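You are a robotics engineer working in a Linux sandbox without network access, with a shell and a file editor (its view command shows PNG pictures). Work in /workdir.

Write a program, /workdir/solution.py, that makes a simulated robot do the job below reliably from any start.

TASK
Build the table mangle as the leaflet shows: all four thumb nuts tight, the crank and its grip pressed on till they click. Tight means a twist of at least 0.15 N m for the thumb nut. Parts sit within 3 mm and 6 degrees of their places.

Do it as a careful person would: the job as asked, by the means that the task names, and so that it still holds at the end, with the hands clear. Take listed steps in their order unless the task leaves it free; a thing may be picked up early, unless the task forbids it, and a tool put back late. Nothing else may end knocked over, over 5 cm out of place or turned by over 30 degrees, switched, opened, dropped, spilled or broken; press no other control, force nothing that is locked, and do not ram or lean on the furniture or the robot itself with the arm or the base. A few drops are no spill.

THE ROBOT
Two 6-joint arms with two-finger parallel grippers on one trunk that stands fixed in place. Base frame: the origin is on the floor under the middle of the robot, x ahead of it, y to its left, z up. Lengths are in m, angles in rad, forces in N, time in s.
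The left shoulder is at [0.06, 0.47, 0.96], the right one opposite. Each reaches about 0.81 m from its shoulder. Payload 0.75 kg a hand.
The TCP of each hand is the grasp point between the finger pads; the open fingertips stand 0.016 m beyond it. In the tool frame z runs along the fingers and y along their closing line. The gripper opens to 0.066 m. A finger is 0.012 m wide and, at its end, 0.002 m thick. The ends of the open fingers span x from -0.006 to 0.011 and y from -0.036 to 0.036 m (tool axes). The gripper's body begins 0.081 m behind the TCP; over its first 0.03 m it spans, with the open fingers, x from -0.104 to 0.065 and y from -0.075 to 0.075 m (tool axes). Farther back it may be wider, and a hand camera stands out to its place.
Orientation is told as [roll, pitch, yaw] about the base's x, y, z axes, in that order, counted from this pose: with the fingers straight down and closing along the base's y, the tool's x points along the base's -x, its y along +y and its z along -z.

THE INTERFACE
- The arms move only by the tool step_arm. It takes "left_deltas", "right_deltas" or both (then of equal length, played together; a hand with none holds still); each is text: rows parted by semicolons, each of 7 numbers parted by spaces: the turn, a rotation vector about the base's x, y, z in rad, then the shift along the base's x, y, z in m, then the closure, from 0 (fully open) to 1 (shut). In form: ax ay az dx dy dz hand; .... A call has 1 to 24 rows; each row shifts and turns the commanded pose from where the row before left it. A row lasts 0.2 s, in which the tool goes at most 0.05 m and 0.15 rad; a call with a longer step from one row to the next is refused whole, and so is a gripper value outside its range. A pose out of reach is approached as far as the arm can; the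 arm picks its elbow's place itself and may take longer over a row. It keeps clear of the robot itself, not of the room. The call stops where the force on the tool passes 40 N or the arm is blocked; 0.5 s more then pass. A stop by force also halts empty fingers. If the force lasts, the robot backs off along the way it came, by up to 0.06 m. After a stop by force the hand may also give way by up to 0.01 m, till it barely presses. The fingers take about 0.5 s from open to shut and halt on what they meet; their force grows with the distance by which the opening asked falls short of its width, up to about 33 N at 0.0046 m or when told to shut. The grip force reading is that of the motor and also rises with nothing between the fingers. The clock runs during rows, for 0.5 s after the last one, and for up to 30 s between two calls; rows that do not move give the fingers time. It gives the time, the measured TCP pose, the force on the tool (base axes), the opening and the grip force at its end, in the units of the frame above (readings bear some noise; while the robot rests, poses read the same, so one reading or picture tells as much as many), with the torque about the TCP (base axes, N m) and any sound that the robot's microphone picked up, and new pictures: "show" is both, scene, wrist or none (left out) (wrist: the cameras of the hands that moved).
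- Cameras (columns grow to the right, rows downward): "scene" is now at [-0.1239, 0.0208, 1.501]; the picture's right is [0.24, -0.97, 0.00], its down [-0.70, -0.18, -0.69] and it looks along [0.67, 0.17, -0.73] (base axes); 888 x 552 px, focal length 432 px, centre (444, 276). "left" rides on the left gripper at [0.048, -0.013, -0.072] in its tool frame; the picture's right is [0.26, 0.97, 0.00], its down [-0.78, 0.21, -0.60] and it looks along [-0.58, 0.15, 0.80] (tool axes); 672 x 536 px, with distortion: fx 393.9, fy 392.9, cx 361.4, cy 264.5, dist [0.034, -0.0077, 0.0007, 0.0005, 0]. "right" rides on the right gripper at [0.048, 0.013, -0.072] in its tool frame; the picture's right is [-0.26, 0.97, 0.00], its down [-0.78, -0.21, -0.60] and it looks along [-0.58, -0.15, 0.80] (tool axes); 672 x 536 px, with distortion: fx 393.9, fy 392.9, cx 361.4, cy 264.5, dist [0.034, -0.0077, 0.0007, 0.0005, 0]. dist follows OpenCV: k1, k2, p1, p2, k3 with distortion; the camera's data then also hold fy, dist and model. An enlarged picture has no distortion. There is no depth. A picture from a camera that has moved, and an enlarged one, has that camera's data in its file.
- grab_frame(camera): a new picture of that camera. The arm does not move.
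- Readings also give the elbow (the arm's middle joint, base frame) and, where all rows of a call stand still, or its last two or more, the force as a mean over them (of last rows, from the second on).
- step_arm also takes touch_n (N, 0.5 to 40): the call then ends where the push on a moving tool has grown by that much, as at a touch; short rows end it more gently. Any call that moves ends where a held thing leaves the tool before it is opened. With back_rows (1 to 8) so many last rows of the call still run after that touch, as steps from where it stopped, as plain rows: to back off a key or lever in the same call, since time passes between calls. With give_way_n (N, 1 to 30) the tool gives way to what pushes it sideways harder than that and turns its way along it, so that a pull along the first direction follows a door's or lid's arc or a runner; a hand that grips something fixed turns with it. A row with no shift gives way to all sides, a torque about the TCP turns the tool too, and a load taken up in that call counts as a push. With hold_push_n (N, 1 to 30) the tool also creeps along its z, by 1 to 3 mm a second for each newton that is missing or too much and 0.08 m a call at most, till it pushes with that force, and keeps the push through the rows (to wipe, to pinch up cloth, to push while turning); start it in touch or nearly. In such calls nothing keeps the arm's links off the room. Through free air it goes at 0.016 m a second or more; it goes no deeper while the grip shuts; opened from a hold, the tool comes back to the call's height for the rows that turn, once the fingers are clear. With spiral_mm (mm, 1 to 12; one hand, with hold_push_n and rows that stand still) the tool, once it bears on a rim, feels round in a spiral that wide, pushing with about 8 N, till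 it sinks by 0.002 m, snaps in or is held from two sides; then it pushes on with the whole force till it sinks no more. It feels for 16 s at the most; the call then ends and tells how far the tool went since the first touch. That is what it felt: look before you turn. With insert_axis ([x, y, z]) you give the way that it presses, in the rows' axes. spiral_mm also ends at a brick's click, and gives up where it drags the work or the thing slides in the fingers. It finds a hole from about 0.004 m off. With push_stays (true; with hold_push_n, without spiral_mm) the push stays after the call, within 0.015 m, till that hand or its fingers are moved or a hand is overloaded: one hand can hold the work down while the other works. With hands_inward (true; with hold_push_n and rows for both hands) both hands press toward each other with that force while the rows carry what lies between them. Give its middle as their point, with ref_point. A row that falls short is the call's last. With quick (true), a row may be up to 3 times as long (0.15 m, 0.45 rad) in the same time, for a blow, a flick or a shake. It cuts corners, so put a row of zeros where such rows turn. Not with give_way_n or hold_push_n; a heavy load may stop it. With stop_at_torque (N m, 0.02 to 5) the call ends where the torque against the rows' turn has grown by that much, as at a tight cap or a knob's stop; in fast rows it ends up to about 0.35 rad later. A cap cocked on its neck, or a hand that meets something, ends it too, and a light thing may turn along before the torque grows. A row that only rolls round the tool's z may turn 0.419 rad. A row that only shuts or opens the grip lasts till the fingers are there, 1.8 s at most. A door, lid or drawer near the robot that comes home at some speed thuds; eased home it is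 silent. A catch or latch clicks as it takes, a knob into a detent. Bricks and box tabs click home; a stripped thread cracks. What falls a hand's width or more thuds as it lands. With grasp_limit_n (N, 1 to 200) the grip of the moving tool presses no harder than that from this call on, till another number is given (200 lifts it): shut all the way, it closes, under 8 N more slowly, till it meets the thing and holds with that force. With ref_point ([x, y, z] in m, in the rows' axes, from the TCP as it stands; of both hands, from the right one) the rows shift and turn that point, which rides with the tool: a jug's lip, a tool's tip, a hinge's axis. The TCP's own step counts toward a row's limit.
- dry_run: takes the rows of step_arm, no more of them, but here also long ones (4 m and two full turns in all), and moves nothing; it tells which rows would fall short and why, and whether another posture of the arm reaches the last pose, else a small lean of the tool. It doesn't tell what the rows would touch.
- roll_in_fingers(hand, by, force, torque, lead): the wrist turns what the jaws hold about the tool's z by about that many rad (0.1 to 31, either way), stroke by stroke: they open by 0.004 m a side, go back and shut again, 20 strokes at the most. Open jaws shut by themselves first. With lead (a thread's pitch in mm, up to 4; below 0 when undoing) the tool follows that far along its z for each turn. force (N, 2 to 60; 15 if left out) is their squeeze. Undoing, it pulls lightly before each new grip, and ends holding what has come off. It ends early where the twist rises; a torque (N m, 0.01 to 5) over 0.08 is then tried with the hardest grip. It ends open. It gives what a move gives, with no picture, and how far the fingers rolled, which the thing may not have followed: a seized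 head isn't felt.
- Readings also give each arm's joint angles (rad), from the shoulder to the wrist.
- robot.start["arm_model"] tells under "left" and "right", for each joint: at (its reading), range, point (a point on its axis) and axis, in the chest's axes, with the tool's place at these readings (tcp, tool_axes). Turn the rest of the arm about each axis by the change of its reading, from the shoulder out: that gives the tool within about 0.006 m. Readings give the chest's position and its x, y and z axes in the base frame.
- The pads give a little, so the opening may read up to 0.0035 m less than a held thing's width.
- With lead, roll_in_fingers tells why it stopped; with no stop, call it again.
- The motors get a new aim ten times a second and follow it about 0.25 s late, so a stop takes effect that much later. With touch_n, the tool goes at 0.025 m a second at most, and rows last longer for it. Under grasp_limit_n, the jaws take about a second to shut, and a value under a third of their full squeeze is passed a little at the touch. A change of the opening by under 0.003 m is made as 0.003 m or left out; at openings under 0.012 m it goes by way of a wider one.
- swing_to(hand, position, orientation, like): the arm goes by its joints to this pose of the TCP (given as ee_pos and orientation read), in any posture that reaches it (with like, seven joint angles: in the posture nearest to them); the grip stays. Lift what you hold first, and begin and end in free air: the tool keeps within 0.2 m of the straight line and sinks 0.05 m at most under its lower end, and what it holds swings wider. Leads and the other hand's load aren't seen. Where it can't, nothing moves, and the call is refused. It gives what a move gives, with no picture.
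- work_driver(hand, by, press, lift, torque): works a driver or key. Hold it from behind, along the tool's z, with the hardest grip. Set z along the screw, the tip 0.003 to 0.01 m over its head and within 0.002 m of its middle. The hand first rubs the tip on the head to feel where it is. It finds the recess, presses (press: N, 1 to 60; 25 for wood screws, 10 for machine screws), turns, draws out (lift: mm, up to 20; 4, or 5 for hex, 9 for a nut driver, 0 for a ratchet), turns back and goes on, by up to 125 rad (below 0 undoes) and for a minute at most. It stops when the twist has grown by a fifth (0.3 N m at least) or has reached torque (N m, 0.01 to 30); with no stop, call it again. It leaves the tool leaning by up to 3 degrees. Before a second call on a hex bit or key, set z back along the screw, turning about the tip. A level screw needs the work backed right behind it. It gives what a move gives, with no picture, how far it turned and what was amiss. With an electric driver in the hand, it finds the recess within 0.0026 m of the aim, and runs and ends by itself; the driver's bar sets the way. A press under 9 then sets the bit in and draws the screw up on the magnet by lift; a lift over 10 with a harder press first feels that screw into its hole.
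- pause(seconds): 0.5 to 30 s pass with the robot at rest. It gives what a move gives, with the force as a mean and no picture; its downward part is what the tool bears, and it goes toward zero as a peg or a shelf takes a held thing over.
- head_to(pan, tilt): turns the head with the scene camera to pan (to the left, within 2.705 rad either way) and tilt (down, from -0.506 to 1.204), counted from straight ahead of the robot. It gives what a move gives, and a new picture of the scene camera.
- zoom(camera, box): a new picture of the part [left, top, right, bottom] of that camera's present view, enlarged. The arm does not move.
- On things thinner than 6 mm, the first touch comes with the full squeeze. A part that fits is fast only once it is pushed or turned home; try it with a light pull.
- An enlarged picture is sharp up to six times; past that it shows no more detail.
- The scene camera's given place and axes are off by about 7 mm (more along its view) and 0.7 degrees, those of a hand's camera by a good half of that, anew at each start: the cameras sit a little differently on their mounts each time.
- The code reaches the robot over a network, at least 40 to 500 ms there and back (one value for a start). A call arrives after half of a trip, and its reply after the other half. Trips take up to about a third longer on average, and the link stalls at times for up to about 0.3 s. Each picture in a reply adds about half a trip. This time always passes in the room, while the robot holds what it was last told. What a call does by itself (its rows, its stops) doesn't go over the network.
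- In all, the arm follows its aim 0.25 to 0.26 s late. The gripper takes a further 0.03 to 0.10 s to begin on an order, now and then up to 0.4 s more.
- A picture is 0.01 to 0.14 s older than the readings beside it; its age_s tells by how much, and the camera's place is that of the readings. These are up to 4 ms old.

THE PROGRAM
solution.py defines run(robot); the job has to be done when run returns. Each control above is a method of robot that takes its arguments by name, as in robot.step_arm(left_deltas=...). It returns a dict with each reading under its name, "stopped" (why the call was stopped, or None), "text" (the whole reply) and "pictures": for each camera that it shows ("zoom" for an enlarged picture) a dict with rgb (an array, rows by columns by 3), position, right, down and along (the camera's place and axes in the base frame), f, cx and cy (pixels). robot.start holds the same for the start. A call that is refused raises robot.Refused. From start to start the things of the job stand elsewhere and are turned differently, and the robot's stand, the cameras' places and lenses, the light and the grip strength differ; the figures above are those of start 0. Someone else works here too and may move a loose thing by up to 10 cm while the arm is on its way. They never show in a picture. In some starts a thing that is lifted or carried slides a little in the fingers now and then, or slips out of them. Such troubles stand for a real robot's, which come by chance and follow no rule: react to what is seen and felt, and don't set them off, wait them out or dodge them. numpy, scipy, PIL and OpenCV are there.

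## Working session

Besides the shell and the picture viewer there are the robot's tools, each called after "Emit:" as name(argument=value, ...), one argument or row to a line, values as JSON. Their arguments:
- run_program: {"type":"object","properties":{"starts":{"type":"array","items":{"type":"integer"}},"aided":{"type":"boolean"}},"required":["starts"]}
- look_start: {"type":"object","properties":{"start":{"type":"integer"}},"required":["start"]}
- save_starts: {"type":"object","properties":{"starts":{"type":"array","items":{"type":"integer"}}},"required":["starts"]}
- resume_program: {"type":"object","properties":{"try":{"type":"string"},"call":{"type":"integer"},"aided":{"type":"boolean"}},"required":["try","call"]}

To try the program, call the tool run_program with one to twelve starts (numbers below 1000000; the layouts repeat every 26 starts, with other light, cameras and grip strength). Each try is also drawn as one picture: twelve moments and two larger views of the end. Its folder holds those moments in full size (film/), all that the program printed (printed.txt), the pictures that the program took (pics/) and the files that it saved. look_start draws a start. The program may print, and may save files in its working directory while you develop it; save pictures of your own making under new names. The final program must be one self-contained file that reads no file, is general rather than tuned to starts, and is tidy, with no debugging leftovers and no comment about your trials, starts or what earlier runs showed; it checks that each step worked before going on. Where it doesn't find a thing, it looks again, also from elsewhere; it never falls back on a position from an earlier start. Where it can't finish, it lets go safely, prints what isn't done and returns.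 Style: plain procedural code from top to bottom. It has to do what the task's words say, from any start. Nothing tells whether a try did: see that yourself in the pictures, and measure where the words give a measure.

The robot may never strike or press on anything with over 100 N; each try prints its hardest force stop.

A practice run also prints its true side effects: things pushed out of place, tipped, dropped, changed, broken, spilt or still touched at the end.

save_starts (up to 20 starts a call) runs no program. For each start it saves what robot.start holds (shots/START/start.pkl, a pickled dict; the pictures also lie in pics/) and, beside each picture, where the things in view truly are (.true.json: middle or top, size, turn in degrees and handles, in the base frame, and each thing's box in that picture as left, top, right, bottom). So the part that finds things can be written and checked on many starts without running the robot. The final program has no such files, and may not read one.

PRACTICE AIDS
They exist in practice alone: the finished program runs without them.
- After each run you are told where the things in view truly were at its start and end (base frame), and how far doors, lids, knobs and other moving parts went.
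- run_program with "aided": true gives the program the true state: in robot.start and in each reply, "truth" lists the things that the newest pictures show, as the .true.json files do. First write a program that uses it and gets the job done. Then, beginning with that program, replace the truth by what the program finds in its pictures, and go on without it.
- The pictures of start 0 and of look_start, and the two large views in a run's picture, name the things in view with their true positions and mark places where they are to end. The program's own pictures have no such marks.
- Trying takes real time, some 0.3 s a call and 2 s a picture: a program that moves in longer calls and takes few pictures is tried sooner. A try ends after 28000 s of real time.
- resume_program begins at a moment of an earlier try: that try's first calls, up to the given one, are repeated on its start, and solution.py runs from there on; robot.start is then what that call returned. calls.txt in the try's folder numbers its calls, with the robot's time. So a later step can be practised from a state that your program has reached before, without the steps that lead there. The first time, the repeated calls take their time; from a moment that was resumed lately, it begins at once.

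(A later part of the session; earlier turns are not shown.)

```bash
cd /workdir && cat src/60_plan.py src/70_survey.py
```

```text
# ---------------------------------------------------------------- planning

HOVER = 45 * MM
NEVER = 1e4
RELAY_COST = 6.0
LEAST_ROOM = 0.6 * MM
GRASPS, CLEAR = {}, {}


def grasps_of(name):
    """All grasps of a kind of part: the tool's poses in the part's frame, their widths and costs."""
    if name not in GRASPS:
        rows = []
        for centre, line, width, depth, cost in KINDS[name]["pinches"]:
            for y in (line, -line):
                x = unit(np.cross(y, Z if abs(y[2]) < 0.9 else Y))
                for spin in spins(Y, 36):
                    R = np.column_stack([x, y, np.cross(x, y)]) @ spin
                    if name not in ("drive roller", "top roller") or R[2, 2] < -0.7:
                        rows.append((pose(np.array(centre) * MM + R @ (depth * MM * Z - TIP), R), width * MM, cost))
        GRASPS[name] = [np.array(column) for column in zip(*rows)]
    return GRASPS[name]


def posture_cost(hand, T, floor):
    """How awkward the poses T are for an arm; NEVER where it can't reach or dips under the floor."""
    q, left = joints_for(hand, T)
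    margin = np.minimum(q - JOINT_RANGE[:, 0], JOINT_RANGE[:, 1] - q)
    corners = np.vstack([SHAPES["palm"]["corners"], SHAPES["wrist"]["corners"]])
    lowest = T[..., 2, 3] + (T[..., 2, :3] @ corners.T).min(-1)
    tight = (ramp(margin, np.array([0, 0, 0, 0.8, 0.45, 0.5]) + 1e-6, 0) ** 2).sum(-1)
    cost = 2 * tight + 4 * ramp(left, 0.045, 0.008) ** 2 + 0.6 * np.arccos(np.clip(-T[..., 2, 2], -1, 1)) ** 2 \
        + 0.04 * (q[..., 3] ** 2 + q[..., 5] ** 2)
    return np.where((left > 0.008) & (margin.min(-1) > 0.04) & (lowest > floor + 3 * MM), cost, NEVER)


def room_at(hand, T, width, obstacles, limit=5 * MM):
    """How much room the hand has at a pose. Its body, being less surely placed, counts as nearer."""
    q = reachable(hand, T)
    if q is None:
        return -1.0
    for k, body in enumerate(bodies(hand, q, width, T)[:5]):
        scale = 1 if k < 2 else 2.5
        limit = gap_to(body, obstacles, limit * scale) / scale
        if limit <= 0:
            break
    return limit


def backed(T, distance):
    return T @ pose(-distance * Z)


def room_cost(room):
    return NEVER if room < LEAST_ROOM else 2.5 * ramp(room, 3.2 * MM, 1.0 * MM) ** 2 + 8 * (room < MM)


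def opening_for(hand, T, width, obstacles):
    """How wide to open at a grasp, and the room that leaves on the way in or out."""
    best = (-1.0, width)
    for extra in (14 * MM, 10 * MM, 6.5 * MM):
        room = 5 * MM
        for distance in (0, 10 * MM, 22 * MM, HOVER):
            room = room_at(hand, backed(T, distance), min(width + extra, OPENING), obstacles, room) if room > best[0] else room
        best = max(best, (room, min(width + extra, OPENING)))
        if room > 3.2 * MM:
            break
    return best[1], best[0]


def stop_cost(hand, stop, grasp, width, obstacles, part):
    """What it costs to take or leave a part at a stop, and to move it along the stop's way."""
    T = stop["pose"] @ grasp
    if room_at(hand, T, width + 6.5 * MM, obstacles, MM) < LEAST_ROOM:
        return NEVER
    room = opening_for(hand, T, width, obstacles + part)[1]
    for distance in np.linspace(0, stop["travel"], 2 + int(stop["travel"] / (25 * MM)))[1:]:
        room = room_at(hand, pose(stop["way"] * distance) @ T, width, obstacles, room) if room >= LEAST_ROOM else room
    return room_cost(room)


def free_spots(cell, part, obstacles):
    """A few places on the board with room for a part, where the arms reach well."""
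    radius, spots = part["shape"]["radius"], []
    points = np.vstack([carry(t["pose"], t["shape"]["wire"]) for t in obstacles if t["name"] in KINDS or t["name"] in ("holders", "base")])
    grid = np.array([(x, y, 0) for x in np.arange(-0.225, 0.07, 0.01) for y in np.arange(-0.365, 0.37, 0.01)])
    room = cKDTree(points[:, :2]).query(grid[:, :2])[0] - radius
    for thing in obstacles:
        if thing["name"] in ("base", "drip pan"):
            local = carry(inverse(thing["pose"]), grid)[:, :2]
            room[np.all((local > thing["shape"]["low"][:2]) & (local < thing["shape"]["high"][:2]), axis=1)] = -1
    reaches = np.array([np.linalg.norm((grid - hand["shoulder"])[:, :2], axis=1) for hand in cell["hands"].values()])
    inside = np.array([edge_distance(point) for point in grid]) > radius + 6 * MM
    for reach, count in ((reaches.max(0), 3), (reaches[0], 1), (reaches[1], 1)):
        cost = np.where(inside & (room > 6 * MM), 10 * np.maximum(reach, 0.5) + 1.5 * ramp(room, 0.035, 0) ** 2, NEVER)
        for _ in range(count):
            for spot_ in spots:
                cost[np.linalg.norm(grid - spot_, axis=1) < 0.035] = NEVER
            if cost.min() < NEVER:
                spots.append(grid[cost.argmin()])
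    return spots


def resting_poses(cell, part, obstacles):
    if part["name"].endswith("roller"):
        return KINDS[part["name"]]["homes"]
    poses = []
    for place in free_spots(cell, part, obstacles):
        for R in lying_turns(part["name"], 12):
            T = centred(part["name"], R, place)
            poses.append(pose(-Z * carry(T, part["shape"]["corners"])[:, 2].min()) @ T)
    return poses


def cheapest_chain(cost, own, rests):
    """The cheapest series of (stop, arm, grasp) from the first stop, by way of rests, to a goal."""
    goals = 1 + rests
    levels = [cost[goals:].min(0)]
    leaving = []
    for _ in range(2 if rests else 0):
        leaving.append((cost[1:goals] + own + levels[-1]).reshape(rests, -1))
        levels.append(np.minimum(levels[0], (cost[1:goals] + RELAY_COST + leaving[-1].min(1)[:, None, None]).min(0)))
    total = cost[0] + own + levels[-1]
    (arm, grasp), stop, chain = np.unravel_index(total.argmin(), total.shape), 0, []
    for level in range(len(levels) - 1, -1, -1):
        chain.append((stop, arm, grasp))
        if levels[level][arm, grasp] >= levels[0][arm, grasp]:
            return total.min(), chain + [(goals + cost[goals:, arm, grasp].argmin(), arm, grasp)]
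        rest = (cost[1:goals, arm, grasp] + leaving[level - 1].min(1)).argmin()
        chain.append((1 + rest, arm, grasp))
        stop, (arm, grasp) = 1 + rest, np.unravel_index(leaving[level - 1][rest].argmin(), total.shape)


def rough_costs(hands, stop, grasps, widths):
    """What each grasp costs each arm at a stop, going only by its reach and by the board under the fingers."""
    T, floor = stop["pose"] @ grasps, stop.get("floor", 0.0)
    tips = T[:, 2, 3] + T[:, 2, :3] @ TIP - np.abs(T[:, 2, 1]) * (widths / 2 + 4 * MM) - np.abs(T[:, 2, 0]) * 4.5 * MM
    possible = (T[:, 2, 2] < 0.15) & (tips > floor) & (widths > stop.get("width", 0))
    cost = np.full((len(hands), len(grasps)), NEVER, np.float32)
    for arm, hand in enumerate(hands):
        cost[arm, possible] = stop["cost"] + np.maximum(*(posture_cost(hand, pose(stop["way"] * distance) @ T[possible], floor)
                                                          for distance in (0, stop["travel"])))
    return cost


def fits_round(name, g):
    """Whether the hand, in the part's grasp number g, stays clear of the part itself."""
    if (name, g) not in CLEAR:
        T, width = grasps_of(name)[0][g], grasps_of(name)[1][g] + 2.4 * MM
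        hand = [thing_at("left finger", T @ pose(Y * width / 2)), thing_at("right finger", T @ pose(-Y * width / 2)), thing_at("palm", T)]
        CLEAR[name, g] = gap_to(thing_at(name, np.eye(4)), hand, MM) > 0.3 * MM
    return CLEAR[name, g]


def best_chain(cost, own, rests, extra_cost, limit):
    """The cheapest chain and its cost. Only entries that matter get their extra cost, which is slow to find."""
    checked = np.zeros(cost.shape, bool)
    cost += np.float32(0.15)
    for count in range(3000):
        if count % 50 == 0:
            columns = np.nonzero((cost.min(1) < NEVER / 2).sum(0) > 1)[0]
            table = np.ascontiguousarray(cost[:, :, columns])
        total, chain = cheapest_chain(table, own[columns].astype(np.float32), rests) if len(columns) else (NEVER, [])
        if total > limit:
            break
        unchecked = [(k, arm, column) for k, arm, column in chain if not checked[k, arm, columns[column]]]
        if not unchecked:
            return total, [(k, arm, columns[column]) for k, arm, column in chain]
        for k, arm, column in sorted(unchecked, key=lambda entry: 0 < entry[0] <= rests):
            entry = (k, arm, columns[column])
            extra = extra_cost(*entry)
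            cost[entry] += extra - 0.15
            checked[entry], table[:, :, column] = True, cost[:, :, columns[column]]
            if cost[entry] > NEVER / 2:
                break
    return NEVER, None


def plan(cell, part, goals):
    """How to get a part to one of the goals, putting it down on the way for a new grasp where needed.

    Gives the hand, the grasp and its width for the first stretch, and the goal or the resting pose at
    which that stretch ends. None if there is no way.
    """
    hands, obstacles = list(cell["hands"].values()), without(cell["things"], part) + screens_of(cell)[:3]
    grasps, widths, own = grasps_of(part["name"])
    holder = next((k for k, hand in enumerate(hands) if hand["held"] is part), None)
    if holder is not None:
        grasps, widths, own = np.r_[grasps, [inverse(hands[holder]["grasp"])]], np.r_[widths, hands[holder]["pinch"]], np.r_[own, NEVER]
    known, route = {}, None

    def extra_cost(k, arm, g):
        if k == 0 and holder is not None:
            return 0.0
        if own[g] < NEVER and not fits_round(part["name"], g):
            cost[:, :, g] = NEVER
            return 0.0
        key = (k == 0, arm, round(widths[g], 4), np.round(stops[k]["pose"] @ grasps[g], 4).tobytes())
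        if key not in known:
            known[key] = stop_cost(hands[arm], stops[k], grasps[g], widths[g], obstacles, [dict(part, pose=stops[k]["pose"])] * int(own[g] < NEVER))
        return known[key]

    for with_rests in (False,) if part.get("mounted") else (False, True):
        rests = resting_poses(cell, part, obstacles) if with_rests else []
        stops = [{"pose": T, "way": Z, "travel": HOVER * (not part.get("mounted")), "cost": 0.0} for T in [part["pose"]] + rests] + goals
        stops[0]["floor"] = -10 * MM if edge_distance(middle_of(part)) < part["shape"]["radius"] + 15 * MM else 0.0
        cost = np.array([rough_costs(hands, stop, grasps, widths) for stop in stops])
        if holder is not None:
            cost[0] = NEVER
            cost[0, holder, -1] = -NEVER
        for grasp, arm in part.get("failed", []):
            cost[0, arm] += 2 * (np.abs(grasps - grasp).max((1, 2)) < 0.3) * (holder is None)
        total, chain = best_chain(cost, own, len(rests), extra_cost, route["cost"] if route else NEVER / 2)
        if chain:
            k, arm, g = chain[1]
            route = {"hand": hands[arm], "grasp": grasps[g], "width": widths[g], "stop": stops[k], "cost": total, "stretches": len(chain) // 2}
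        if total < RELAY_COST + 2:
            break
    return route


def arm_room(cell, hand, q, obstacles, limit):
    parts = bodies(hand, q)
    held = [dict(hand["held"], pose=parts[2]["pose"] @ hand["grasp"])] if hand["held"] else []
    for body in held + parts[:5]:
        limit = gap_to(body, obstacles, limit)
    return limit


def joint_line(hand, a, b):
    """Points on the straight line between two postures, one for each row."""
    poses = [links(hand, a + (b - a) * share)[2] for share in np.linspace(0, 1, 9)]
    count = 1 + int(8 * max(max(norm(Q[:3, 3] - P[:3, 3]) / 0.03, norm(turn_vector(Q[:3, :3] @ P[:3, :3].T)) / 0.115) for P, Q in zip(poses, poses[1:])))
    return [a + (b - a) * k / count for k in range(1, count + 1)]


def travel(cell, hand, goal):
    """Takes the arm through free air to a posture, raising it from the shoulder as far as is needed."""
    obstacles = without(cell["things"], hand["held"]) + screens_of(cell, hand)
    ends = [(links(hand, q)[2][:3, 3], arm_room(cell, hand, q, obstacles, 0.025)) for q in (hand["q"], goal)]
    tucks = [np.array([0, -a, b, 0, 0, 0]) for a, b in ((0, 0), (0.08, 0), (0.18, 0), (0.32, 0.05), (0.5, 0.2), (0.75, 0.4))]
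    best = (-np.inf, None)
    for up, down in sorted(((a, b) for a in tucks for b in tucks), key=lambda pair: -1.3 * pair[0][1] - pair[1][1] + abs(pair[0][1] - pair[1][1])):
        corners, path, spare = [hand["q"], hand["q"] + up, goal + down, goal], [], 0.0
        for a, b in zip(corners, corners[1:]):
            path += joint_line(hand, a, b) + [b] * (b is not goal) if norm(b - a) > 1e-9 else []
        for q in path[:-1]:
            point = links(hand, q)[2][:3, 3]
            needed = min([0.022] + [room - 3 * MM + 0.15 * norm(point - end) for end, room in ends])
            spare = min(spare, arm_room(cell, hand, q, obstacles, 0.025) - needed)
            if spare <= best[0]:
                break
        if spare > best[0]:
            best = (spare, path)
        if spare >= 0:
            break
    return not follow(cell, hand, best[1] or [goal])["stopped"]


# ---------------------------------------------------------------- getting to know the bench

PARKED = {"left": np.array([-1.0, -0.45, 2.0, 0, 1.5, 0]), "right": np.array([-0.15, -0.45, 2.0, 0, 1.5, 0])}
BENCH_HEIGHT = 0.75


def park(cell, hand):
    if np.abs(hand["q"] - PARKED[hand["side"]]).max() > 0.15:
        travel(cell, hand, PARKED[hand["side"]])


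def other_hand(cell, hand):
    return cell["hands"]["left" if hand["side"] == "right" else "right"]


def corners_of(x, y, z):
    return np.array([(a, b, c) for a in x for b in y for c in z]) * MM


def find_bench(cell):
    """Finds the board in the head's picture and makes the middle of the base the origin."""
    view = view_of(take_readings(cell, cell["robot"].grab_frame(camera="scene"))["pictures"]["scene"])
    bench = [thing_at(name, np.eye(4)) for name in ("board", "holders", "base")]
    aim, fits = on_level(view, view["centre"], BENCH_HEIGHT), []
    for x in (-0.2, -0.1, 0, 0.1, 0.2):
        for y in (-0.12, 0, 0.12):
            guess = dict(view, pose=pose(-aim - [x, y, 0]) @ view["told"], rides=True)
            fits.append(search(guess, bench, rig={"pivot": guess["pose"][:3, 3], "cov": spread((45, 45, 15), 0.7)}, count=2))
    fit = max(fits, key=lambda fit: fit["score"] * min(1.0, fit["counts"].sum() / 300))
    if fit["score"] < 0.35:
        return False
    found = fit["views"][0]["pose"]
    cell["origin"] = view["told"][:3, 3] - found[:3, 3]
    cell["scene"] = {"pose": found, "f": view["f"], "centre": view["centre"], "size": view["valid"].shape[::-1], "fix": found @ inverse(view["told"])}
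    cell["things"] = bench
    for hand in cell["hands"].values():
        hand["shoulder"] = hand["shoulder"] - cell["origin"]
        hand["read"] = pose(-cell["origin"]) @ hand["read"]
    return True


def board_views(cell):
    """Three enlarged pictures of the board, with both arms out of the way."""
    for hand in cell["hands"].values():
        park(cell, hand)
    views = [dict(scene_view(cell, corners_of((-245, 125), y, (0, 30))), rides=True) for y in ((120, 395), (-140, 200), (-395, -120))]
    fit = match(views, fixed(cell["things"]), screens_of(cell), {"pivot": views[0]["pose"][:3, 3], "cov": spread(5, 0.4)}, (10, 6, 4))
    cell["scene"].update(pose=fit["lift"] @ cell["scene"]["pose"], fix=fit["lift"] @ cell["scene"]["fix"])
    return [dict(view, rides=False) for view in fit["views"]]


def survey(cell):
    """Looks over the board from the head, forgets the loose parts that are gone and finds those that are missing."""
    views = board_views(cell)
    for thing in [thing for thing in cell["things"] if thing["name"] in KINDS and not thing.get("mounted") and not thing.get("rides")]:
        fit = match(views, [thing], without(cell["things"], thing) + screens_of(cell), None, (4,), gap=3.0)
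        if fit["counts"][0] > 40 and fit["score"] < 0.25:
            cell["things"] = without(cell["things"], thing)
    for _ in range(2):
        find_parts(views, cell["things"], screens_of(cell))


def viewpoint(cell, hand, point, distance, spin=0.0):
    """A posture from which the hand's camera looks at a point, or None."""
    obstacles, camera, options = cell["things"] + screens_of(cell, hand), hand["mount"], []
    outward = unit((point - hand["shoulder"]) * [1, 1, 0])
    for lean in np.arange(-20, 61, 10) * DEG:
        for roll in spin + np.arange(-30, 31, 15) * DEG:
            R = turn(np.cross(outward, Z) * lean) @ turn_between(X, outward) @ FINGERS_DOWN @ turn(roll * Z)
            T = pose(point - R @ (camera[:3, 3] + distance * camera[:3, 2]), R)
            options.append((float(posture_cost(hand, T, 0)) + abs(roll - spin) + 2 * angle_between(R @ camera[:3, 2], -Z) ** 2, T))
    for cost, T in sorted(options, key=lambda option: option[0]):
        if cost < NEVER and room_at(hand, T, hand["width"], obstacles, 0.03) >= 0.03:
            return reachable(hand, T)
    return None


def scout(cell, hand, point, distance=0.33, spin=0.0):
    """Looks at a place with a hand's camera and takes note of missing parts there."""
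    q = viewpoint(cell, hand, point, distance, spin)
    if q is not None:
        park(cell, other_hand(cell, hand))
        travel(cell, hand, q)
        hand["calibrated"] = hand.get("calibrated") or calibrate_mount(cell, hand)
        view = look(cell, hand)
        if view and missing(cell["things"]):
            find_parts([view], cell["things"], screens_of(cell, hand) + bodies(hand, T=tool(hand))[:2])


def search_bench(cell, name):
    """Looks for a part from the head, then with the hands all over the bench."""
    survey(cell)
    for x, y in ((60, 300), (60, -300), (-150, 290), (-150, -290), (0, 0), (-170, 0), (190, 300), (190, -300)):
        point = np.array([x, y, 0]) * MM
        for spin in (0, 1.2, -1.2):
            if not loose_parts(cell, name):
                scout(cell, min(cell["hands"].values(), key=lambda hand: norm(point - hand["shoulder"])), point, 0.3, spin)


def loose_parts(cell, name):
    return [thing for thing in cell["things"] if thing["name"] == name and not thing.get("mounted")]


def set_up(robot):
    """Finds the bench and the parts, and lets both hands learn where they truly are."""
    cell = {"robot": robot, "origin": np.zeros(3), "chest": np.array(robot.start["chest position"]), "things": [], "mounted": {}, "sounds": "",
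            "hands": {side: new_hand(side, robot.start) for side in ("left", "right")}}
    for side, hand in cell["hands"].items():
        raised = hand["q"] - [0, 0.2, 0, 0, 0, 0]
        follow(cell, hand, joint_line(hand, hand["q"], raised) + joint_line(hand, raised, PARKED[side]))
    pan, tilt = robot.start["head pan, tilt"]
    for turn_by, nod in ((0, 0), (0.15, 0.1), (-0.15, 0.1), (0, -0.15)):
        if turn_by or nod:
            robot.head_to(pan=pan + turn_by, tilt=min(tilt + nod, 1.2))
        if find_bench(cell):
            survey(cell)
            for side, y in (("right", -0.25), ("left", 0.27)):
                for x, spin in ((-0.12, 0), (0.02, 1.2), (0.02, -1.2)):
                    scout(cell, cell["hands"][side], np.array([x, y, 0]), spin=spin)
            return cell
    return None
```

```bash
cd /workdir && cat src/80_handle.py src/83_nuts.py src/85_mount.py src/99_run.py
```

```text
# ---------------------------------------------------------------- taking and leaving parts

def obstacles_for(cell, hand):
    return without(cell["things"], hand["held"]) + screens_of(cell)[:3]


def forget(cell, part):
    cell["things"] = without(cell["things"], part)


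def confirm(cell, hand, part):
    """Looks at a loose part from close by. False if it doesn't lie as it was thought to."""
    before = part["pose"]
    part["cov"] = LEANING if part["leaning"] else RESTING
    view = look(cell, hand, [part])
    if view is None:
        return False
    others = without(cell["things"], part) + screens_of(cell, hand)
    fingers = bodies(hand, T=tool(hand))[:2]
    if part["shape"]["radius"] < 0.05:
        mask = colour_masks(view, others + fingers)[KINDS[part["name"]]["colour"]].astype(np.float32)
        free = (view["valid"] > silhouette(view, fingers)).astype(np.float32)
        now = fitted(view, part, others + fingers, mask, free)
        rival = identify(view, part["name"], project(view, middle_of(part))[0], others + fingers, mask, free, now["rating"] < 0.45)
        if rival and rival["rating"] > max(0.3, now["rating"] + 0.04) and gap_to(rival, [t for t in others if t["name"] in KINDS], MM) > -3 * MM:
            part.update(pose=rival["pose"], leaning=rival["leaning"], score=1.0, cov=LEANING if rival["leaning"] else RESTING)
        elif now["rating"] < 0.2:
            part["score"] = 0.0
    if part["score"] < 0.3:
        forget(cell, part)
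        find_parts([view], cell["things"], screens_of(cell, hand) + fingers)
        return False
    return norm(middle_of(part) - carry(before, part["shape"]["middle"])) < 8 * MM and norm(turn_vector(part["pose"][:3, :3] @ before[:3, :3].T)) < 12 * DEG


def pinched(hand, part, grasp):
    """The part's pose in the tool's frame once the fingers have centred and squared it."""
    T = inverse(tool(hand)) @ part["pose"]
    middle, line, axis = carry(T @ grasp, TIP), T[:3, :3] @ grasp[:3, 1], T[:3, :3] @ KINDS[part["name"]].get("axis", grasp[:3, 1])
    squared = turn_between(axis, unit(axis * [1, 0, 1])) if abs(axis[1]) < 0.5 else turn_between(line, Y)
    return nudge(np.r_[0, -middle[1], 0, turn_vector(squared)], middle) @ T


def holds(hand):
    return hand["width"] > max(0.6 * hand["pinch"] - 2 * MM, 0.4 * MM) or hand["pinch"] < 4 * MM


def let_go(cell, hand, width):
    part = hand["held"]
    relax(cell, hand)
    if part:
        hand["held"], part["rides"] = None, False
    set_fingers(cell, hand, width)


def withdraw(cell, hand, distance=HOVER):
    glide(cell, hand, backed(tool(hand), 12 * MM), 5 * MM)
    glide(cell, hand, backed(tool(hand), distance - 12 * MM), 12 * MM)


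def take_hold(cell, part, route):
    """Closes the fingers on a part as the route says. False if that didn't work."""
    hand, grasp, width = route["hand"], route["grasp"], route["width"]
    park(cell, other_hand(cell, hand))
    set_fingers(cell, hand, OPENING)
    for _ in range(2):
        q = reachable(hand, backed(part["pose"] @ grasp, HOVER))
        if q is None or not travel(cell, hand, q):
            return False
        if norm(rig_of(hand)["cov"].diagonal()[:3]) < (9 * MM) ** 2:
            break
        look(cell, hand)
    if not (look(cell, hand, [part]) if "way" in part else confirm(cell, hand, part)):
        return False
    opening, room = opening_for(hand, part["pose"] @ grasp, width, obstacles_for(cell, hand))
    if room < 0.5 * MM:
        return False
    set_fingers(cell, hand, opening)
    for distance in (16 * MM, 0):
        glide(cell, hand, backed(part["pose"] @ grasp, distance), 6 * MM)
        for _ in range(3):
            if not look(cell, hand, [part]) or part["score"] < 0.25 and part["count"] > 30:
                withdraw(cell, hand, HOVER - distance)
                return False
            goal, loose = backed(part["pose"] @ grasp, distance), tool(hand)[:3, 2] if distance else tool(hand)[:3, 1] * 0.5
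            miss = norm(misfit(hand, goal, TIP, 0.02, loose)[1])
            if miss > 1.0 * MM:
                settle(cell, hand, goal, 0.8 * MM, TIP, 0.02, loose)
            if miss < 3 * MM:
                break
    hand.update(pinch=width, grasp=pinched(hand, part, grasp))
    set_fingers(cell, hand, 0.0)
    if not holds(hand) or hand["width"] > width + 3 * MM:
        part.setdefault("failed", []).append((grasp, list(cell["hands"]).index(hand["side"])))
        let_go(cell, hand, opening)
        withdraw(cell, hand)
        return False
    R = block_diag(*[tool(hand)[:3, :3]] * 2)
    hand["held"] = part
    part.update(rides=True, failed=[], leaning=False, best=0.6, cov=R @ spread((1.2, 0.5, 1.2), (2.5, 3, 1.5)) @ R.T)
    carry_along(hand)
    return True


def pick(cell, part, route):
    """Takes a part and lifts it. False if that didn't work."""
    if not take_hold(cell, part, route):
        return False
    glide(cell, route["hand"], pose(HOVER * Z) @ tool(route["hand"]), 6 * MM)
    return still_held(cell, route["hand"])


def still_held(cell, hand, focus=()):
    """Looks at what the hand holds. If it has slipped out, the hand opens and the part counts as missing."""
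    part = hand["held"]
    part["cov"] = part["cov"] + slip_of(hand, 0.7, 1.2)
    if holds(hand):
        look(cell, hand, focus)
        if holds(hand) and (hand["pinch"] > 4 * MM or part.get("score", 1) > 0.25):
            return True
    hand["held"] = None
    forget(cell, part)
    set_fingers(cell, hand, min(OPENING, hand["pinch"] + 10 * MM))
    return False


def put_down(cell, hand, rest):
    """Leaves the held part at a resting pose."""
    part = hand["held"]

    def target(height):
        return pose(height * Z) @ rest @ inverse(hand["grasp"])

    q = reachable(hand, target(HOVER))
    if q is None or not travel(cell, hand, q) or not still_held(cell, hand):
        return
    glide(cell, hand, target(8 * MM))
    if not still_held(cell, hand):
        return
    settle(cell, hand, target(5 * MM), 1.5 * MM)
    glide(cell, hand, target(-1.5 * MM), 3 * MM, contact=True)
    opening = opening_for(hand, tool(hand), hand["pinch"], obstacles_for(cell, hand))[0]
    let_go(cell, hand, opening)
    part.update(pose=pose((middle_of(part) - carry(rest, part["shape"]["middle"])) * [1, 1, 0]) @ rest, cov=RESTING)
    withdraw(cell, hand)


# ---------------------------------------------------------------- turning the thumb nuts

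PITCH = 1.0 * MM
TIGHT = 0.27
NUT_POINT = np.array([2.6, 0, 16]) * MM


def rolled(hand, q, angle):
    """The posture with the wrist rolled clockwise, as seen along the fingers."""
    return q + [0, 0, 0, 0, 0, hand["sign"] * angle]


def around_nut(nut, R):
    """The tool's pose, turned by R, that has the nut between the fingertips."""
    return pose(carry(nut["pose"], 7.5 * MM * Z) - R @ NUT_POINT, R)


def swing_room(cell, hand, nut, R, opening):
    """How far the wrist may roll each way with the fingertips staying on the nut's rim."""
    obstacles = without(obstacles_for(cell, hand), nut)
    for swing in (0.8, 0.6, 0.5, 0.4, 0.3):
        poses = [around_nut(nut, R) @ pose(R=turn(share * swing * Z)) for share in (-1, -0.5, 0.5, 1)]
        if all(abs(T[2, 1]) < 0.2 and room_at(hand, T, opening, obstacles) > 1.5 * MM for T in poses):
            return swing
    return 0.2


def watch_nut(cell, hand, nut, seat):
    """How high the nut stands over its seat, or None if the picture doesn't show it on its stud."""
    nut["cov"] = spread((0.7, 0.7, 1.2), 1.5)
    if look(cell, hand, [nut]) is None or nut["score"] < 0.3:
        return None
    return (nut["pose"][:3, 3] - seat[:3, 3]) @ seat[:3, 2]


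def spin_down(cell, hand, nut, seat, R, grip):
    """Spins a nut down its thread with a light grip, stroke by stroke. False if it doesn't go down."""
    loose, light = closure_for(grip + 9 * MM), closure_for(grip - 1.5 * MM)
    swing = swing_room(cell, hand, nut, R, grip + 9 * MM)
    strokes = 2 if swing > 0.4 else 3
    rolls, closures = zip(*([(-swing, loose), (-swing, light), (swing, light), (swing, loose)] * strokes + [(0, loose)]))
    gain = strokes * 2 * swing * -R[2, 2] / (2 * np.pi) * PITCH
    for _ in range(10):
        height = watch_nut(cell, hand, nut, seat)
        if height is None:
            return False
        for _ in range(int(np.clip(height, 0.7 * MM, 1.6 * MM) / gain + 0.5)):
            settle(cell, hand, around_nut(nut, R), 1.4 * MM, NUT_POINT, 0.01, 0.5 * Z)
            send(cell, hand, [rolled(hand, hand["aim"], angle) for angle in rolls], closures, quick=True)
            nut["pose"] = pose(-min(gain, max(height, 0)) * Z) @ nut["pose"]
        if height < 1.5 * MM:
            return True
    return False


def twist_of(hand):
    """The clockwise twist that the wrist puts on what the fingers hold."""
    return -hand["wrench"][3:] @ hand["read"][:3, 2]


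def tighten(cell, hand, nut, seat, R, grip):
    """Turns a nut about its own axis with the hardest grip till the twist is reached. False if it isn't."""
    for _ in range(12):
        if watch_nut(cell, hand, nut, seat) is None:
            return False
        start = around_nut(nut, turn(0.25 * Z) @ R) @ pose(-0.8 * MM * X)
        glide(cell, hand, start)
        settle(cell, hand, start, 1.2 * MM, NUT_POINT, 0.01, 0.5 * Z)
        set_fingers(cell, hand, 0.0)
        twist = 0.0
        for _ in range(4):
            if hand["width"] > grip - MM and twist < TIGHT:
                glide(cell, hand, nudge(np.r_[0, 0, 0, -0.15 * seat[:3, 2]], nut["pose"][:3, 3]) @ tool(hand), 4 * MM, contact=True)
                twist = twist_of(hand) * (hand["width"] > grip - MM)
        let_go(cell, hand, grip + 9 * MM)
        if twist >= TIGHT:
            return True
    return False


# ---------------------------------------------------------------- the leaflet's steps

# The part, the side (and the stud) it goes to, and the parts that guide it.
STEPS = (
    [("drip pan", 0, [])]
    + [("frame", side, []) for side in BOTH]
    + [("lower bearing", side, [("frame", side)]) for side in BOTH]
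    + [(name, 0, [("frame", -1), ("frame", 1)]) for name in ("drive roller", "top roller")]
    + [("upper bearing", side, [("frame", side)]) for side in BOTH]
    + [("buffer", side, [("frame", side), ("upper bearing", side)]) for side in BOTH]
    + [("top bar", 0, [("frame", -1), ("frame", 1)])]
    + [("thumb nut", (side, stud), [("frame", side), ("top bar", 0)]) for side, stud in ((1, -1), (-1, -1), (-1, 1), (1, 1))]
    + [("crank", 0, [("drive roller", 0)]), ("grip", 0, [("crank", 0)])])

# In mm: how high a part sits on the frames, how far over its seat it enters its guides, where it is
# lined up anew on the way in, and how far over its seat it may be let go, the hand having no room lower down.
HEIGHTS = {"lower bearing": 36, "drive roller": 59.9, "top roller": 99.9, "upper bearing": 101.1, "buffer": 123.9, "top bar": 143}
DEPTHS = {"drip pan": 20, "frame": 20, "lower bearing": 107, "drive roller": 91, "top roller": 51, "upper bearing": 42, "buffer": 19,
          "top bar": 15, "thumb nut": 7.2, "crank": 17.5, "grip": 24.3}
HALTS = {"drip pan": [8, 3], "drive roller": [24], "top roller": [6]}
SHORTS = {"lower bearing": (36, 44, 54, 0), "upper bearing": (0, 9, 13, 18), "thumb nut": (5.5,)}
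PLAY = spread((0.5, 0.5, 0.2), 0.4)


def seat_of(cell, step):
    """Where a step's part belongs, going by the parts that guide it, and the way out of that seat."""
    name, place, guides = step
    poses = [cell["mounted"][guide]["pose"] for guide in guides]
    if name in ("drip pan", "frame"):
        return spot(0, 95 * place, 16.2), Z
    if name == "thumb nut":
        return poses[0] @ spot(24 * place[1], 0, 150.8), poses[0][:3, 2]
    if name == "crank":
        axis = poses[0][:3, 1]
        return pose(carry(poses[0], -115.7 * MM * Y), turn_between(Y, axis)), -axis
    if name == "grip":
        return poses[0] @ spot(0, -21.7, -51.7), -poses[0][:3, 1]
    if place:
        return poses[0] @ spot(0, 0, HEIGHTS[name]), poses[0][:3, 2]
    right, left = (carry(T, 145 * MM * Z) for T in poses)
    return pose((right + left) / 2 * [1, 1, 0] + (16.2 + HEIGHTS[name]) * MM * Z, turn_between(Y, unit((left - right) * [1, 1, 0]))), Z


def goals_of(cell, step):
    """The poses in which a step's part may be let go. The crank may go on at a swing, but only held by its hub."""
    name, depth = step[0], DEPTHS[step[0]]
    seat, way = seat_of(cell, step)
    turns = KINDS[name]["same"] + ([turn(np.pi * Z) @ R for R in KINDS[name]["same"]] if name == "top roller" else [])
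    turns = [(R, 0) for R in turns] + [(turn(side * swing * DEG * Y), 1 + swing / 120) for side in BOTH for swing in range(15, 140, 15) if name == "crank"]
    return [{"pose": pose(way * short * MM) @ seat @ pose(R=R), "way": way, "travel": (depth - short + 25) * MM, "cost": cost + 0.04 * short,
             "short": short * MM, "turn": pose(R=R), "width": 20 * MM * (name == "crank")} for R, cost in turns for short in SHORTS.get(name, [0])]


def height_over(cell, step, part):
    seat, way = seat_of(cell, step)
    return (part["pose"][:3, 3] - seat[:3, 3]) @ way


def aim_for(cell, hand, step, goal, height):
    """The tool's pose that puts the held part so high over its seat."""
    seat, way = seat_of(cell, step)
    return pose(way * height) @ seat @ goal["turn"] @ inverse(hand["grasp"])


def guides_of(cell, step):
    return [cell["mounted"][guide] for guide in step[2]]


def line_up(cell, hand, step, goal, height, tolerance, attempts):
    """Brings the held part in line with its seat, so high over it. False if the part is lost."""
    lever = np.clip(hand["held"]["shape"]["radius"], 0.03, 0.1)
    for attempt in range(attempts):
        target, mouth, way = aim_for(cell, hand, step, goal, height), hand["grasp"][:3, 3], seat_of(cell, step)[1]
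        if norm(misfit(hand, target, mouth, lever, way)[1]) < tolerance + attempt * 0.12 * MM + 0.004 * lever:
            break
        settle(cell, hand, target, 0.8 * tolerance + 0.003 * lever, mouth, lever, way)
        if not still_held(cell, hand, guides_of(cell, step)):
            return False
    return True


def offer(cell, hand, step, goal):
    """Brings the held part to just outside its seat's mouth. False if the part is lost."""
    for gap, tolerance in ((12, 4), (3, 0.6)):
        height = (DEPTHS[step[0]] + gap) * MM
        glide(cell, hand, aim_for(cell, hand, step, goal, height), 6 * MM)
        if not still_held(cell, hand, guides_of(cell, step)) or not line_up(cell, hand, step, goal, height, tolerance * MM, 6):
            return False
    return True


def slide_in(cell, hand, step, goal):
    """Slides the held part from its seat's mouth to where it is to be let go. False if it catches."""
    part, depth, halts = hand["held"], DEPTHS[step[0]] * MM, [halt * MM for halt in HALTS.get(step[0], [])]
    for height in [depth - 7 * MM] + halts + [goal["short"] - 1.5 * MM]:
        for push in (0, 3 * MM, 6 * MM):
            glide(cell, hand, aim_for(cell, hand, step, goal, height - push), 2.5 * MM if height > depth - 8 * MM else 5 * MM, contact=True)
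            relax(cell, hand)
            if not still_held(cell, hand, guides_of(cell, step)):
                return False
            if height_over(cell, step, part) < height + 4 * MM:
                break
        else:
            return False
        if height in halts and not line_up(cell, hand, step, goal, height, 0.9 * MM, 2):
            return False
    return True


def seated(cell, step, part):
    seat, name = seat_of(cell, step)[0], step[0]
    turns = [np.eye(3)] + [turn(np.pi * Z)] * (name == "top roller")
    return norm(middle_of(part) - carry(seat, part["shape"]["middle"])) < 2.5 * MM \
        and min(turn_apart(name, part["pose"][:3, :3], seat[:3, :3] @ R) for R in turns) < 5 * DEG


def fit_part(cell, hand, step, goal):
    """Puts the held part into its seat, lets go and checks how it sits."""
    part, guides, depth = hand["held"], guides_of(cell, step), DEPTHS[step[0]]
    for guide in guides:
        guide["cov"] = PLAY
    q = reachable(hand, aim_for(cell, hand, step, goal, (depth + 25) * MM))
    if q is None or not travel(cell, hand, q) or not still_held(cell, hand, guides):
        return False
    for _ in range(3):
        if not offer(cell, hand, step, goal):
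            return False
        if slide_in(cell, hand, step, goal):
            break
        if not hand["held"]:
            return False
        glide(cell, hand, pose(seat_of(cell, step)[1] * ((depth + 12) * MM - height_over(cell, step, part))) @ tool(hand), 5 * MM)
        if not still_held(cell, hand, guides):
            return False
    else:
        return False
    let_go(cell, hand, opening_for(hand, tool(hand), hand["pinch"], obstacles_for(cell, hand))[0])
    seat, way = seat_of(cell, step)
    play_ = (part["pose"] @ inverse(goal["turn"]) @ inverse(seat))
    part.update(pose=play_ @ seat if step[0] == "drip pan" else seat, cov=spread(0.8, 0.8) + np.pad(np.outer(way, way), (0, 3)) * (2 * MM) ** 2)
    withdraw(cell, hand)
    look(cell, hand, [part])
    if seated(cell, step, part):
        part.update(mounted=True, cov=PLAY)
        cell["mounted"][step[:2]] = part
    return seated(cell, step, part)


def do_step(cell, step):
    """Fetches a step's part and mounts it, trying again where something goes amiss."""
    name = step[0]
    for _ in range(14):
        holder = next((hand for hand in cell["hands"].values() if hand["held"]), None)
        if not loose_parts(cell, name):
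            search_bench(cell, name)
        parts = [holder["held"]] if holder else sorted(loose_parts(cell, name), key=lambda part: part["leaning"])
        routes = [(route, part) for part in parts for route in [plan(cell, part, goals_of(cell, step))] if route]
        if not routes:
            return False
        route, part = min(routes, key=lambda option: option[0]["cost"] + option[1]["leaning"])
        if not holder:
            pick(cell, part, route)
        elif "turn" not in route["stop"]:
            put_down(cell, holder, route["stop"]["pose"])
        elif fit_part(cell, holder, step, route["stop"]):
            return True
    return False


def run(robot):
    cell = set_up(robot)
    if cell is None:
        print("Not done: the bench wasn't found, so nothing is mounted.")
        return
    for index, step in enumerate(STEPS):
        if not do_step(cell, step):
            print("Not done:", ", ".join(later[0] for later in STEPS[index:]))
            break
    for hand in cell["hands"].values():
        park(cell, hand)
```

```bash
cd /workdir; cat x2.py x3.py; cat ed.py dv.py lg.py st.py ov.py
```

```text
REC=[]
def rep(tag, hand):
    REC.append(dict(tag=tag,q=hand["q"].copy(),aim=hand["aim"].copy(),w=hand["wrench"].copy(),J=links(hand,hand["q"])[3],side=hand["side"])); pickle.dump(REC,open("rec.pkl","wb"))
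    dlog("REP",tag, mm(tool(hand)[:3,3]), "aim-q", np.round((hand["aim"]-hand["q"])*1000), "W", np.round(hand["wrench"][:3],1), np.round(hand["wrench"][3:]*100), "tw %.2f"%twist_of(hand), "w", mm(hand["width"]), DEV["last"].get(hand["side"]+"_gripper_force"))
def nut_on(step):
    for _ in range(8):
        holder = next((h for h in cell["hands"].values() if h["held"]), None)
        parts = [holder["held"]] if holder else loose_parts(cell, "thumb nut")
        routes = [(route, part) for part in parts for route in [plan(cell, part, goals_of(cell, step))] if route]
        route, part = min(routes, key=lambda o: o[0]["cost"])
        if not holder: pick(cell, part, route)
        elif "turn" not in route["stop"]: put_down(cell, holder, route["stop"]["pose"])
        else: break
    hand, goal = holder, route["stop"]
    guides = guides_of(cell, step)
    travel(cell, hand, reachable(hand, aim_for(cell, hand, step, goal, 32 * MM))); still_held(cell, hand, guides)
    offer(cell, hand, step, goal)
    glide(cell, hand, aim_for(cell, hand, step, goal, 4 * MM), 1.5 * MM, contact=True); rep("down", hand)
    still_held(cell, hand, guides); dlog("height", mm(height_over(cell, step, part)), pstr(inverse(seat_of(cell, step)[0]) @ part["pose"]), "q", hand["q"]*1000)
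    seat = seat_of(cell, step)[0]; R = tool(hand)[:3,:3]; grip = hand["width"]
    glide(cell, hand, nudge(np.r_[0,0,-1*MM,0,0,-0.7], part["pose"][:3,3]) @ tool(hand), 8*MM, contact=True); rep("first", hand)
    let_go(cell, hand, grip + 9*MM)
    part["pose"] = pose(height_over(cell, step, part) * Z) @ seat
    glide(cell, hand, around_nut(part, R), 12*MM)
    part["mounted"]=True; cell["mounted"][step[:2]] = part
    dlog("spin", spin_down(cell, hand, part, seat, R, grip), "swing", swing_room(cell, hand, part, R, grip+9*MM), "tilt", np.degrees(np.arccos(-R[2,2])))
    watch_nut(cell, hand, part, seat)
    for sq in (1.5, 3, 20):
        settle(cell, hand, around_nut(part, R) @ pose(-0.8*MM*X), 1.2 * MM, NUT_POINT, 0.01, 0.5 * Z)
        set_fingers(cell, hand, grip - sq*MM); rep("shut %s" % sq, hand)
        for k in range(4):
            glide(cell, hand, nudge(np.r_[0, 0, 0, -0.15 * seat[:3, 2]], part["pose"][:3, 3]) @ tool(hand), 4 * MM, contact=True); rep("orbit", hand)
        let_go(cell, hand, grip + 9*MM); glide(cell, hand, around_nut(part, R), 12*MM); watch_nut(cell, hand, part, seat)
    return hand, part, seat, R, grip
_w = watch_nut
def watch_nut(cell, hand, nut, seat):
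    h = _w(cell, hand, nut, seat); dlog("watch", h and mm(h), "in tool", mm(carry(inverse(tool(hand)) @ nut["pose"], 7.5*MM*Z))); return h
spin_down.__globals__["watch_nut"] = watch_nut
ok = do_step(cell, STEPS[11]); dlog("BAR", ok)
hand, part, seat, R, grip = nut_on(("thumb nut", (-1, 1), [("frame", -1), ("top bar", 0)]))
settle(cell, hand, around_nut(part, R) @ pose(-0.8*MM*X), 1.2 * MM, NUT_POINT, 0.01, 0.5 * Z)
set_fingers(cell, hand, 0); rep("shut", hand)
a0 = hand["aim"].copy()
for j, amounts in ((0, (20, 50, -20, -50, 0)), (3, (40, -40, 0)), (4, (20, -20, 0)), (2, (10, -10, 0)), (1, (15, -15, 0)), (5, (20, -20, 0))):
    for a in amounts:
        q = a0.copy(); q[j] += a / 1000
        send(cell, hand, [q, q, q]); rep("j%d %d" % (j, a), hand)
let_go(cell, hand, grip + 9*MM); watch_nut(cell, hand, part, seat)
withdraw(cell, hand)
REC=[]
STIFF=np.array([160,200,200,65,125,15.])
def rep(tag, hand):
    REC.append(dict(tag=tag,q=hand["q"].copy(),aim=hand["aim"].copy(),w=hand["wrench"].copy(),J=links(hand,hand["q"])[3],side=hand["side"])); pickle.dump(REC,open("rec.pkl","wb"))
    dlog("REP",tag, mm(tool(hand)[:3,3]), "aim-q", np.round((hand["aim"]-hand["q"])*1000), "W", np.round(hand["wrench"][:3],1), "w", mm(hand["width"]), [ (k,v) for k,v in DEV["last"].items() if not k.startswith(("left","right","chest","head","time","text","pict","stopped"))])
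def fetch(step):
    for _ in range(10):
        holder = next((h for h in cell["hands"].values() if h["held"]), None)
        if not loose_parts(cell, step[0]): search_bench(cell, step[0])
        parts = [holder["held"]] if holder else loose_parts(cell, step[0])
        routes = [(route, part) for part in parts for route in [plan(cell, part, goals_of(cell, step))] if route]
        route, part = min(routes, key=lambda o: o[0]["cost"])
        if not holder: pick(cell, part, route)
        elif "turn" not in route["stop"]: put_down(cell, holder, route["stop"]["pose"])
        else: break
    hand, goal = holder, route["stop"]
    guides = guides_of(cell, step)
    travel(cell, hand, reachable(hand, aim_for(cell, hand, step, goal, (DEPTHS[step[0]] + 25) * MM))); still_held(cell, hand, guides)
    offer(cell, hand, step, goal)
    def state():
        still_held(cell, hand, guides); dlog("height", mm(height_over(cell, step, part)), pstr(inverse(seat_of(cell, step)[0]) @ part["pose"]), "base", pstr(base["pose"]), "guide", pstr(guides[0]["pose"]))
    state()
    for h in (DEPTHS[step[0]] - 6, 8):
        glide(cell, hand, aim_for(cell, hand, step, goal, h * MM), 2.5 * MM, contact=True); rep("in %s" % h, hand); state()
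    if step[0] == "crank" and hand["pinch"] < 0.02:
        if not goal["short"]:
            glide(cell, hand, aim_for(cell, hand, step, goal, 1 * MM), 2.5 * MM, contact=True); rep("in", hand); state()
        let_go(cell, hand, opening_for(hand, tool(hand), hand["pinch"], obstacles_for(cell, hand))[0]); part["cov"] = spread(1.5, (5, 15, 5))
        withdraw(cell, hand)
        T0 = seat_of(cell, step)[0] @ pose(-Y * height_over(cell, step, part)); v = look(cell, hand)
        fits = [search(v, [dict(part, pose=T0 @ pose(R=turn(a * Y)))], without(cell["things"], part) + bodies(hand)[:2]) for a in np.arange(-2, 2.1, 0.25)]
        dlog("height scores", [(round(f["score"], 2), f["counts"][0]) for f in fits])
        part["pose"] = max(fits, key=lambda f: f["score"])["things"][0]["pose"]; part["cov"] = spread(1.5, 5)
        look(cell, hand, [part]); dlog("height hung", pstr(inverse(seat_of(cell, step)[0]) @ part["pose"]))
        part["way"] = -Y
        route = plan(cell, part, [g for g in goals_of(cell, step) if not g["cost"]]); hand, goal = route["hand"], route["stop"]
        dlog("height take", take_hold(cell, part, route)); state()
    for h in (4, 0):
        glide(cell, hand, aim_for(cell, hand, step, goal, h * MM), 2.5 * MM, contact=True); rep("in %s" % h, hand); state()
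    way = -seat_of(cell, step)[1]
    for F in (3, 6, 9, 12, 15, 18, 22, 26):
        if "click" in DEV.get("heard", ""): break
        J = links(hand, hand["q"])[3]; arm = part["pose"][:3, 3] - tool(hand)[:3, 3]
        tq = J.T @ np.r_[way * F, np.cross(arm, way * F)]
        q = hand["q"] + tq / STIFF + np.sign(tq) * friction_of(hand, hand["q"]) * 0.7
        r = send(cell, hand, [(hand["aim"] + q) / 2, q, q, q]); rep("push %s" % F, hand); DEV["heard"] = r["text"]
        for t in cell["things"]:
            if t.get("mounted") or t["name"] == "base": t["cov"] = spread((1.5, 2.5, 0.3), 0.6)
        state()
        if base["pose"][1, 3] - y0 > 8 * MM: break
    DEV["heard"] = ""
    let_go(cell, hand, opening_for(hand, tool(hand), hand["pinch"], obstacles_for(cell, hand))[0]); part["cov"] = spread(1.5, 5)
    withdraw(cell, hand); look(cell, hand, [part]); dlog("height", pstr(inverse(seat_of(cell, step)[0]) @ part["pose"]))
    part["mounted"] = True; cell["mounted"][step[:2]] = part; part["cov"] = spread(0.5, 2)
base = cell["things"][2]; y0 = 0
fetch(STEPS[16]); y0 = base["pose"][1, 3]
fetch(STEPS[17])
def edit(p,*pairs):
    p='/workdir/src/'+p; s=open(p).read()
    for a,b in pairs:
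        assert s.count(a)==1,(p,a[:70],s.count(a)); s=s.replace(a,b)
    open(p,'w').write(s)
def between(p,a,b,new):
    p='/workdir/src/'+p; s=open(p).read(); i=s.index(a); j=s.index(b,i+1) if b else len(s)
    open(p,'w').write(s[:i]+new+s[j:])
from dev import *
import time
os.system('python build.py out=/tmp/s.py'); V={}; exec(open('/tmp/s.py').read(),V); globals().update({k:v for k,v in V.items() if k[0]!='_'})
def ck(run,tag): 
    d=glob.glob(f'runs/{run}*')[0]; return d,dload(sorted(glob.glob(d+f'/ck_*{tag}.pkl'))[-1])
def pics(d): return sorted(glob.glob(d+'/pics/*.png'),key=lambda f:int(os.path.basename(f).split('_')[0]))
import sys,glob,re
d=glob.glob(f'/workdir/runs/{sys.argv[1]}*')[0]; a,b=int(sys.argv[2]),int(sys.argv[3]); pat=sys.argv[4] if len(sys.argv)>4 else ''
for l in open(d+'/log.txt'):
    try: n=int(l[:5])
    except: 
        if a<=n<=b: print(l.rstrip())
        continue
    if a<=n<=b and re.search(pat,l):
        l=l[:5]+l[10:].strip(); l=re.sub(r'\[\s+','[',l); l=re.sub(r'\s+\]',']',l); l=re.sub(r'\s+',' ',l); l=re.sub(r'(?<![\d])-?0\.(?!\d)','0',l); l=re.sub(r'\| \w[\w ]* 0.00/0 \[.*?\] \[.*?\]','',l)
        l=re.sub(r'\[(-?0(\.[012])? ?){3}\]','~',l); l=re.sub(r' F \[.*?\]','',l) if len(sys.argv)<6 else l; l=re.sub(r' \d+\.\ds','',l)
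        print(l[:200])
import sys,glob,re
for d in sorted(glob.glob(f'/workdir/runs/{sys.argv[1]}*')):
    L=open(d+'/log.txt').read().split('\n'); out=[]; cur=None
    for l in L:
        m=re.search(r'^\s*(\d+).*=== STEP (\d+)',l)
        if m: cur=[f's{m[2]}@{m[1]}']; out.append(cur); continue
        if cur is None: cur=['pre']; out.append(cur)
        for k,t in (('pick = False','pickF'),('slide_in = False','slideF'),('fit_part = False','fitF'),('PUT_DOWN','relay'),('SURVEY','survey'),('STOPPED','STOP'),('LOST','LOST'),('s None','noplan'),('Traceback','CRASH'),('seated False','unseated'),('screw_on = False','screwF'),('press_on = False','pressF'),('SLIP','slip'),('DROP','drop')):
            if k in l and not (t=='survey' and cur[0]=='pre'): cur.append(t)
    def fmt(c):
        r=[]
        for t in c[1:]:
            if r and r[-1][0]==t: r[-1][1]+=1
            else: r.append([t,1])
        return c[0]+('['+' '.join(t+(str(n) if n>1 else '') for t,n in r)+']' if r else '')
    print(d.split('/')[-1],' '.join(map(fmt,out)),'|',L[-2][:50])
from dev import *
d=glob.glob(f'runs/{sys.argv[1]}*')[0]; ims=[]; lab=[]; S=float(os.environ.get('S',1))
F=sorted(glob.glob(d+'/ov/*.jpg')); N=np.array([int(f[-8:-4]) for f in F])
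for a in sys.argv[2:]:
    k=np.abs(N-int(a)).argmin(); im=Image.open(F[k]); im=im.point(lambda v:255*(v/255)**.8); ims.append(im.resize((int(im.width*S),int(im.height*S)),Image.LANCZOS)); lab.append(N[k])
sheet(ims,cols=min(len(ims),2 if S>.8 else 3 if S>.55 else 4),labels=lab)
```

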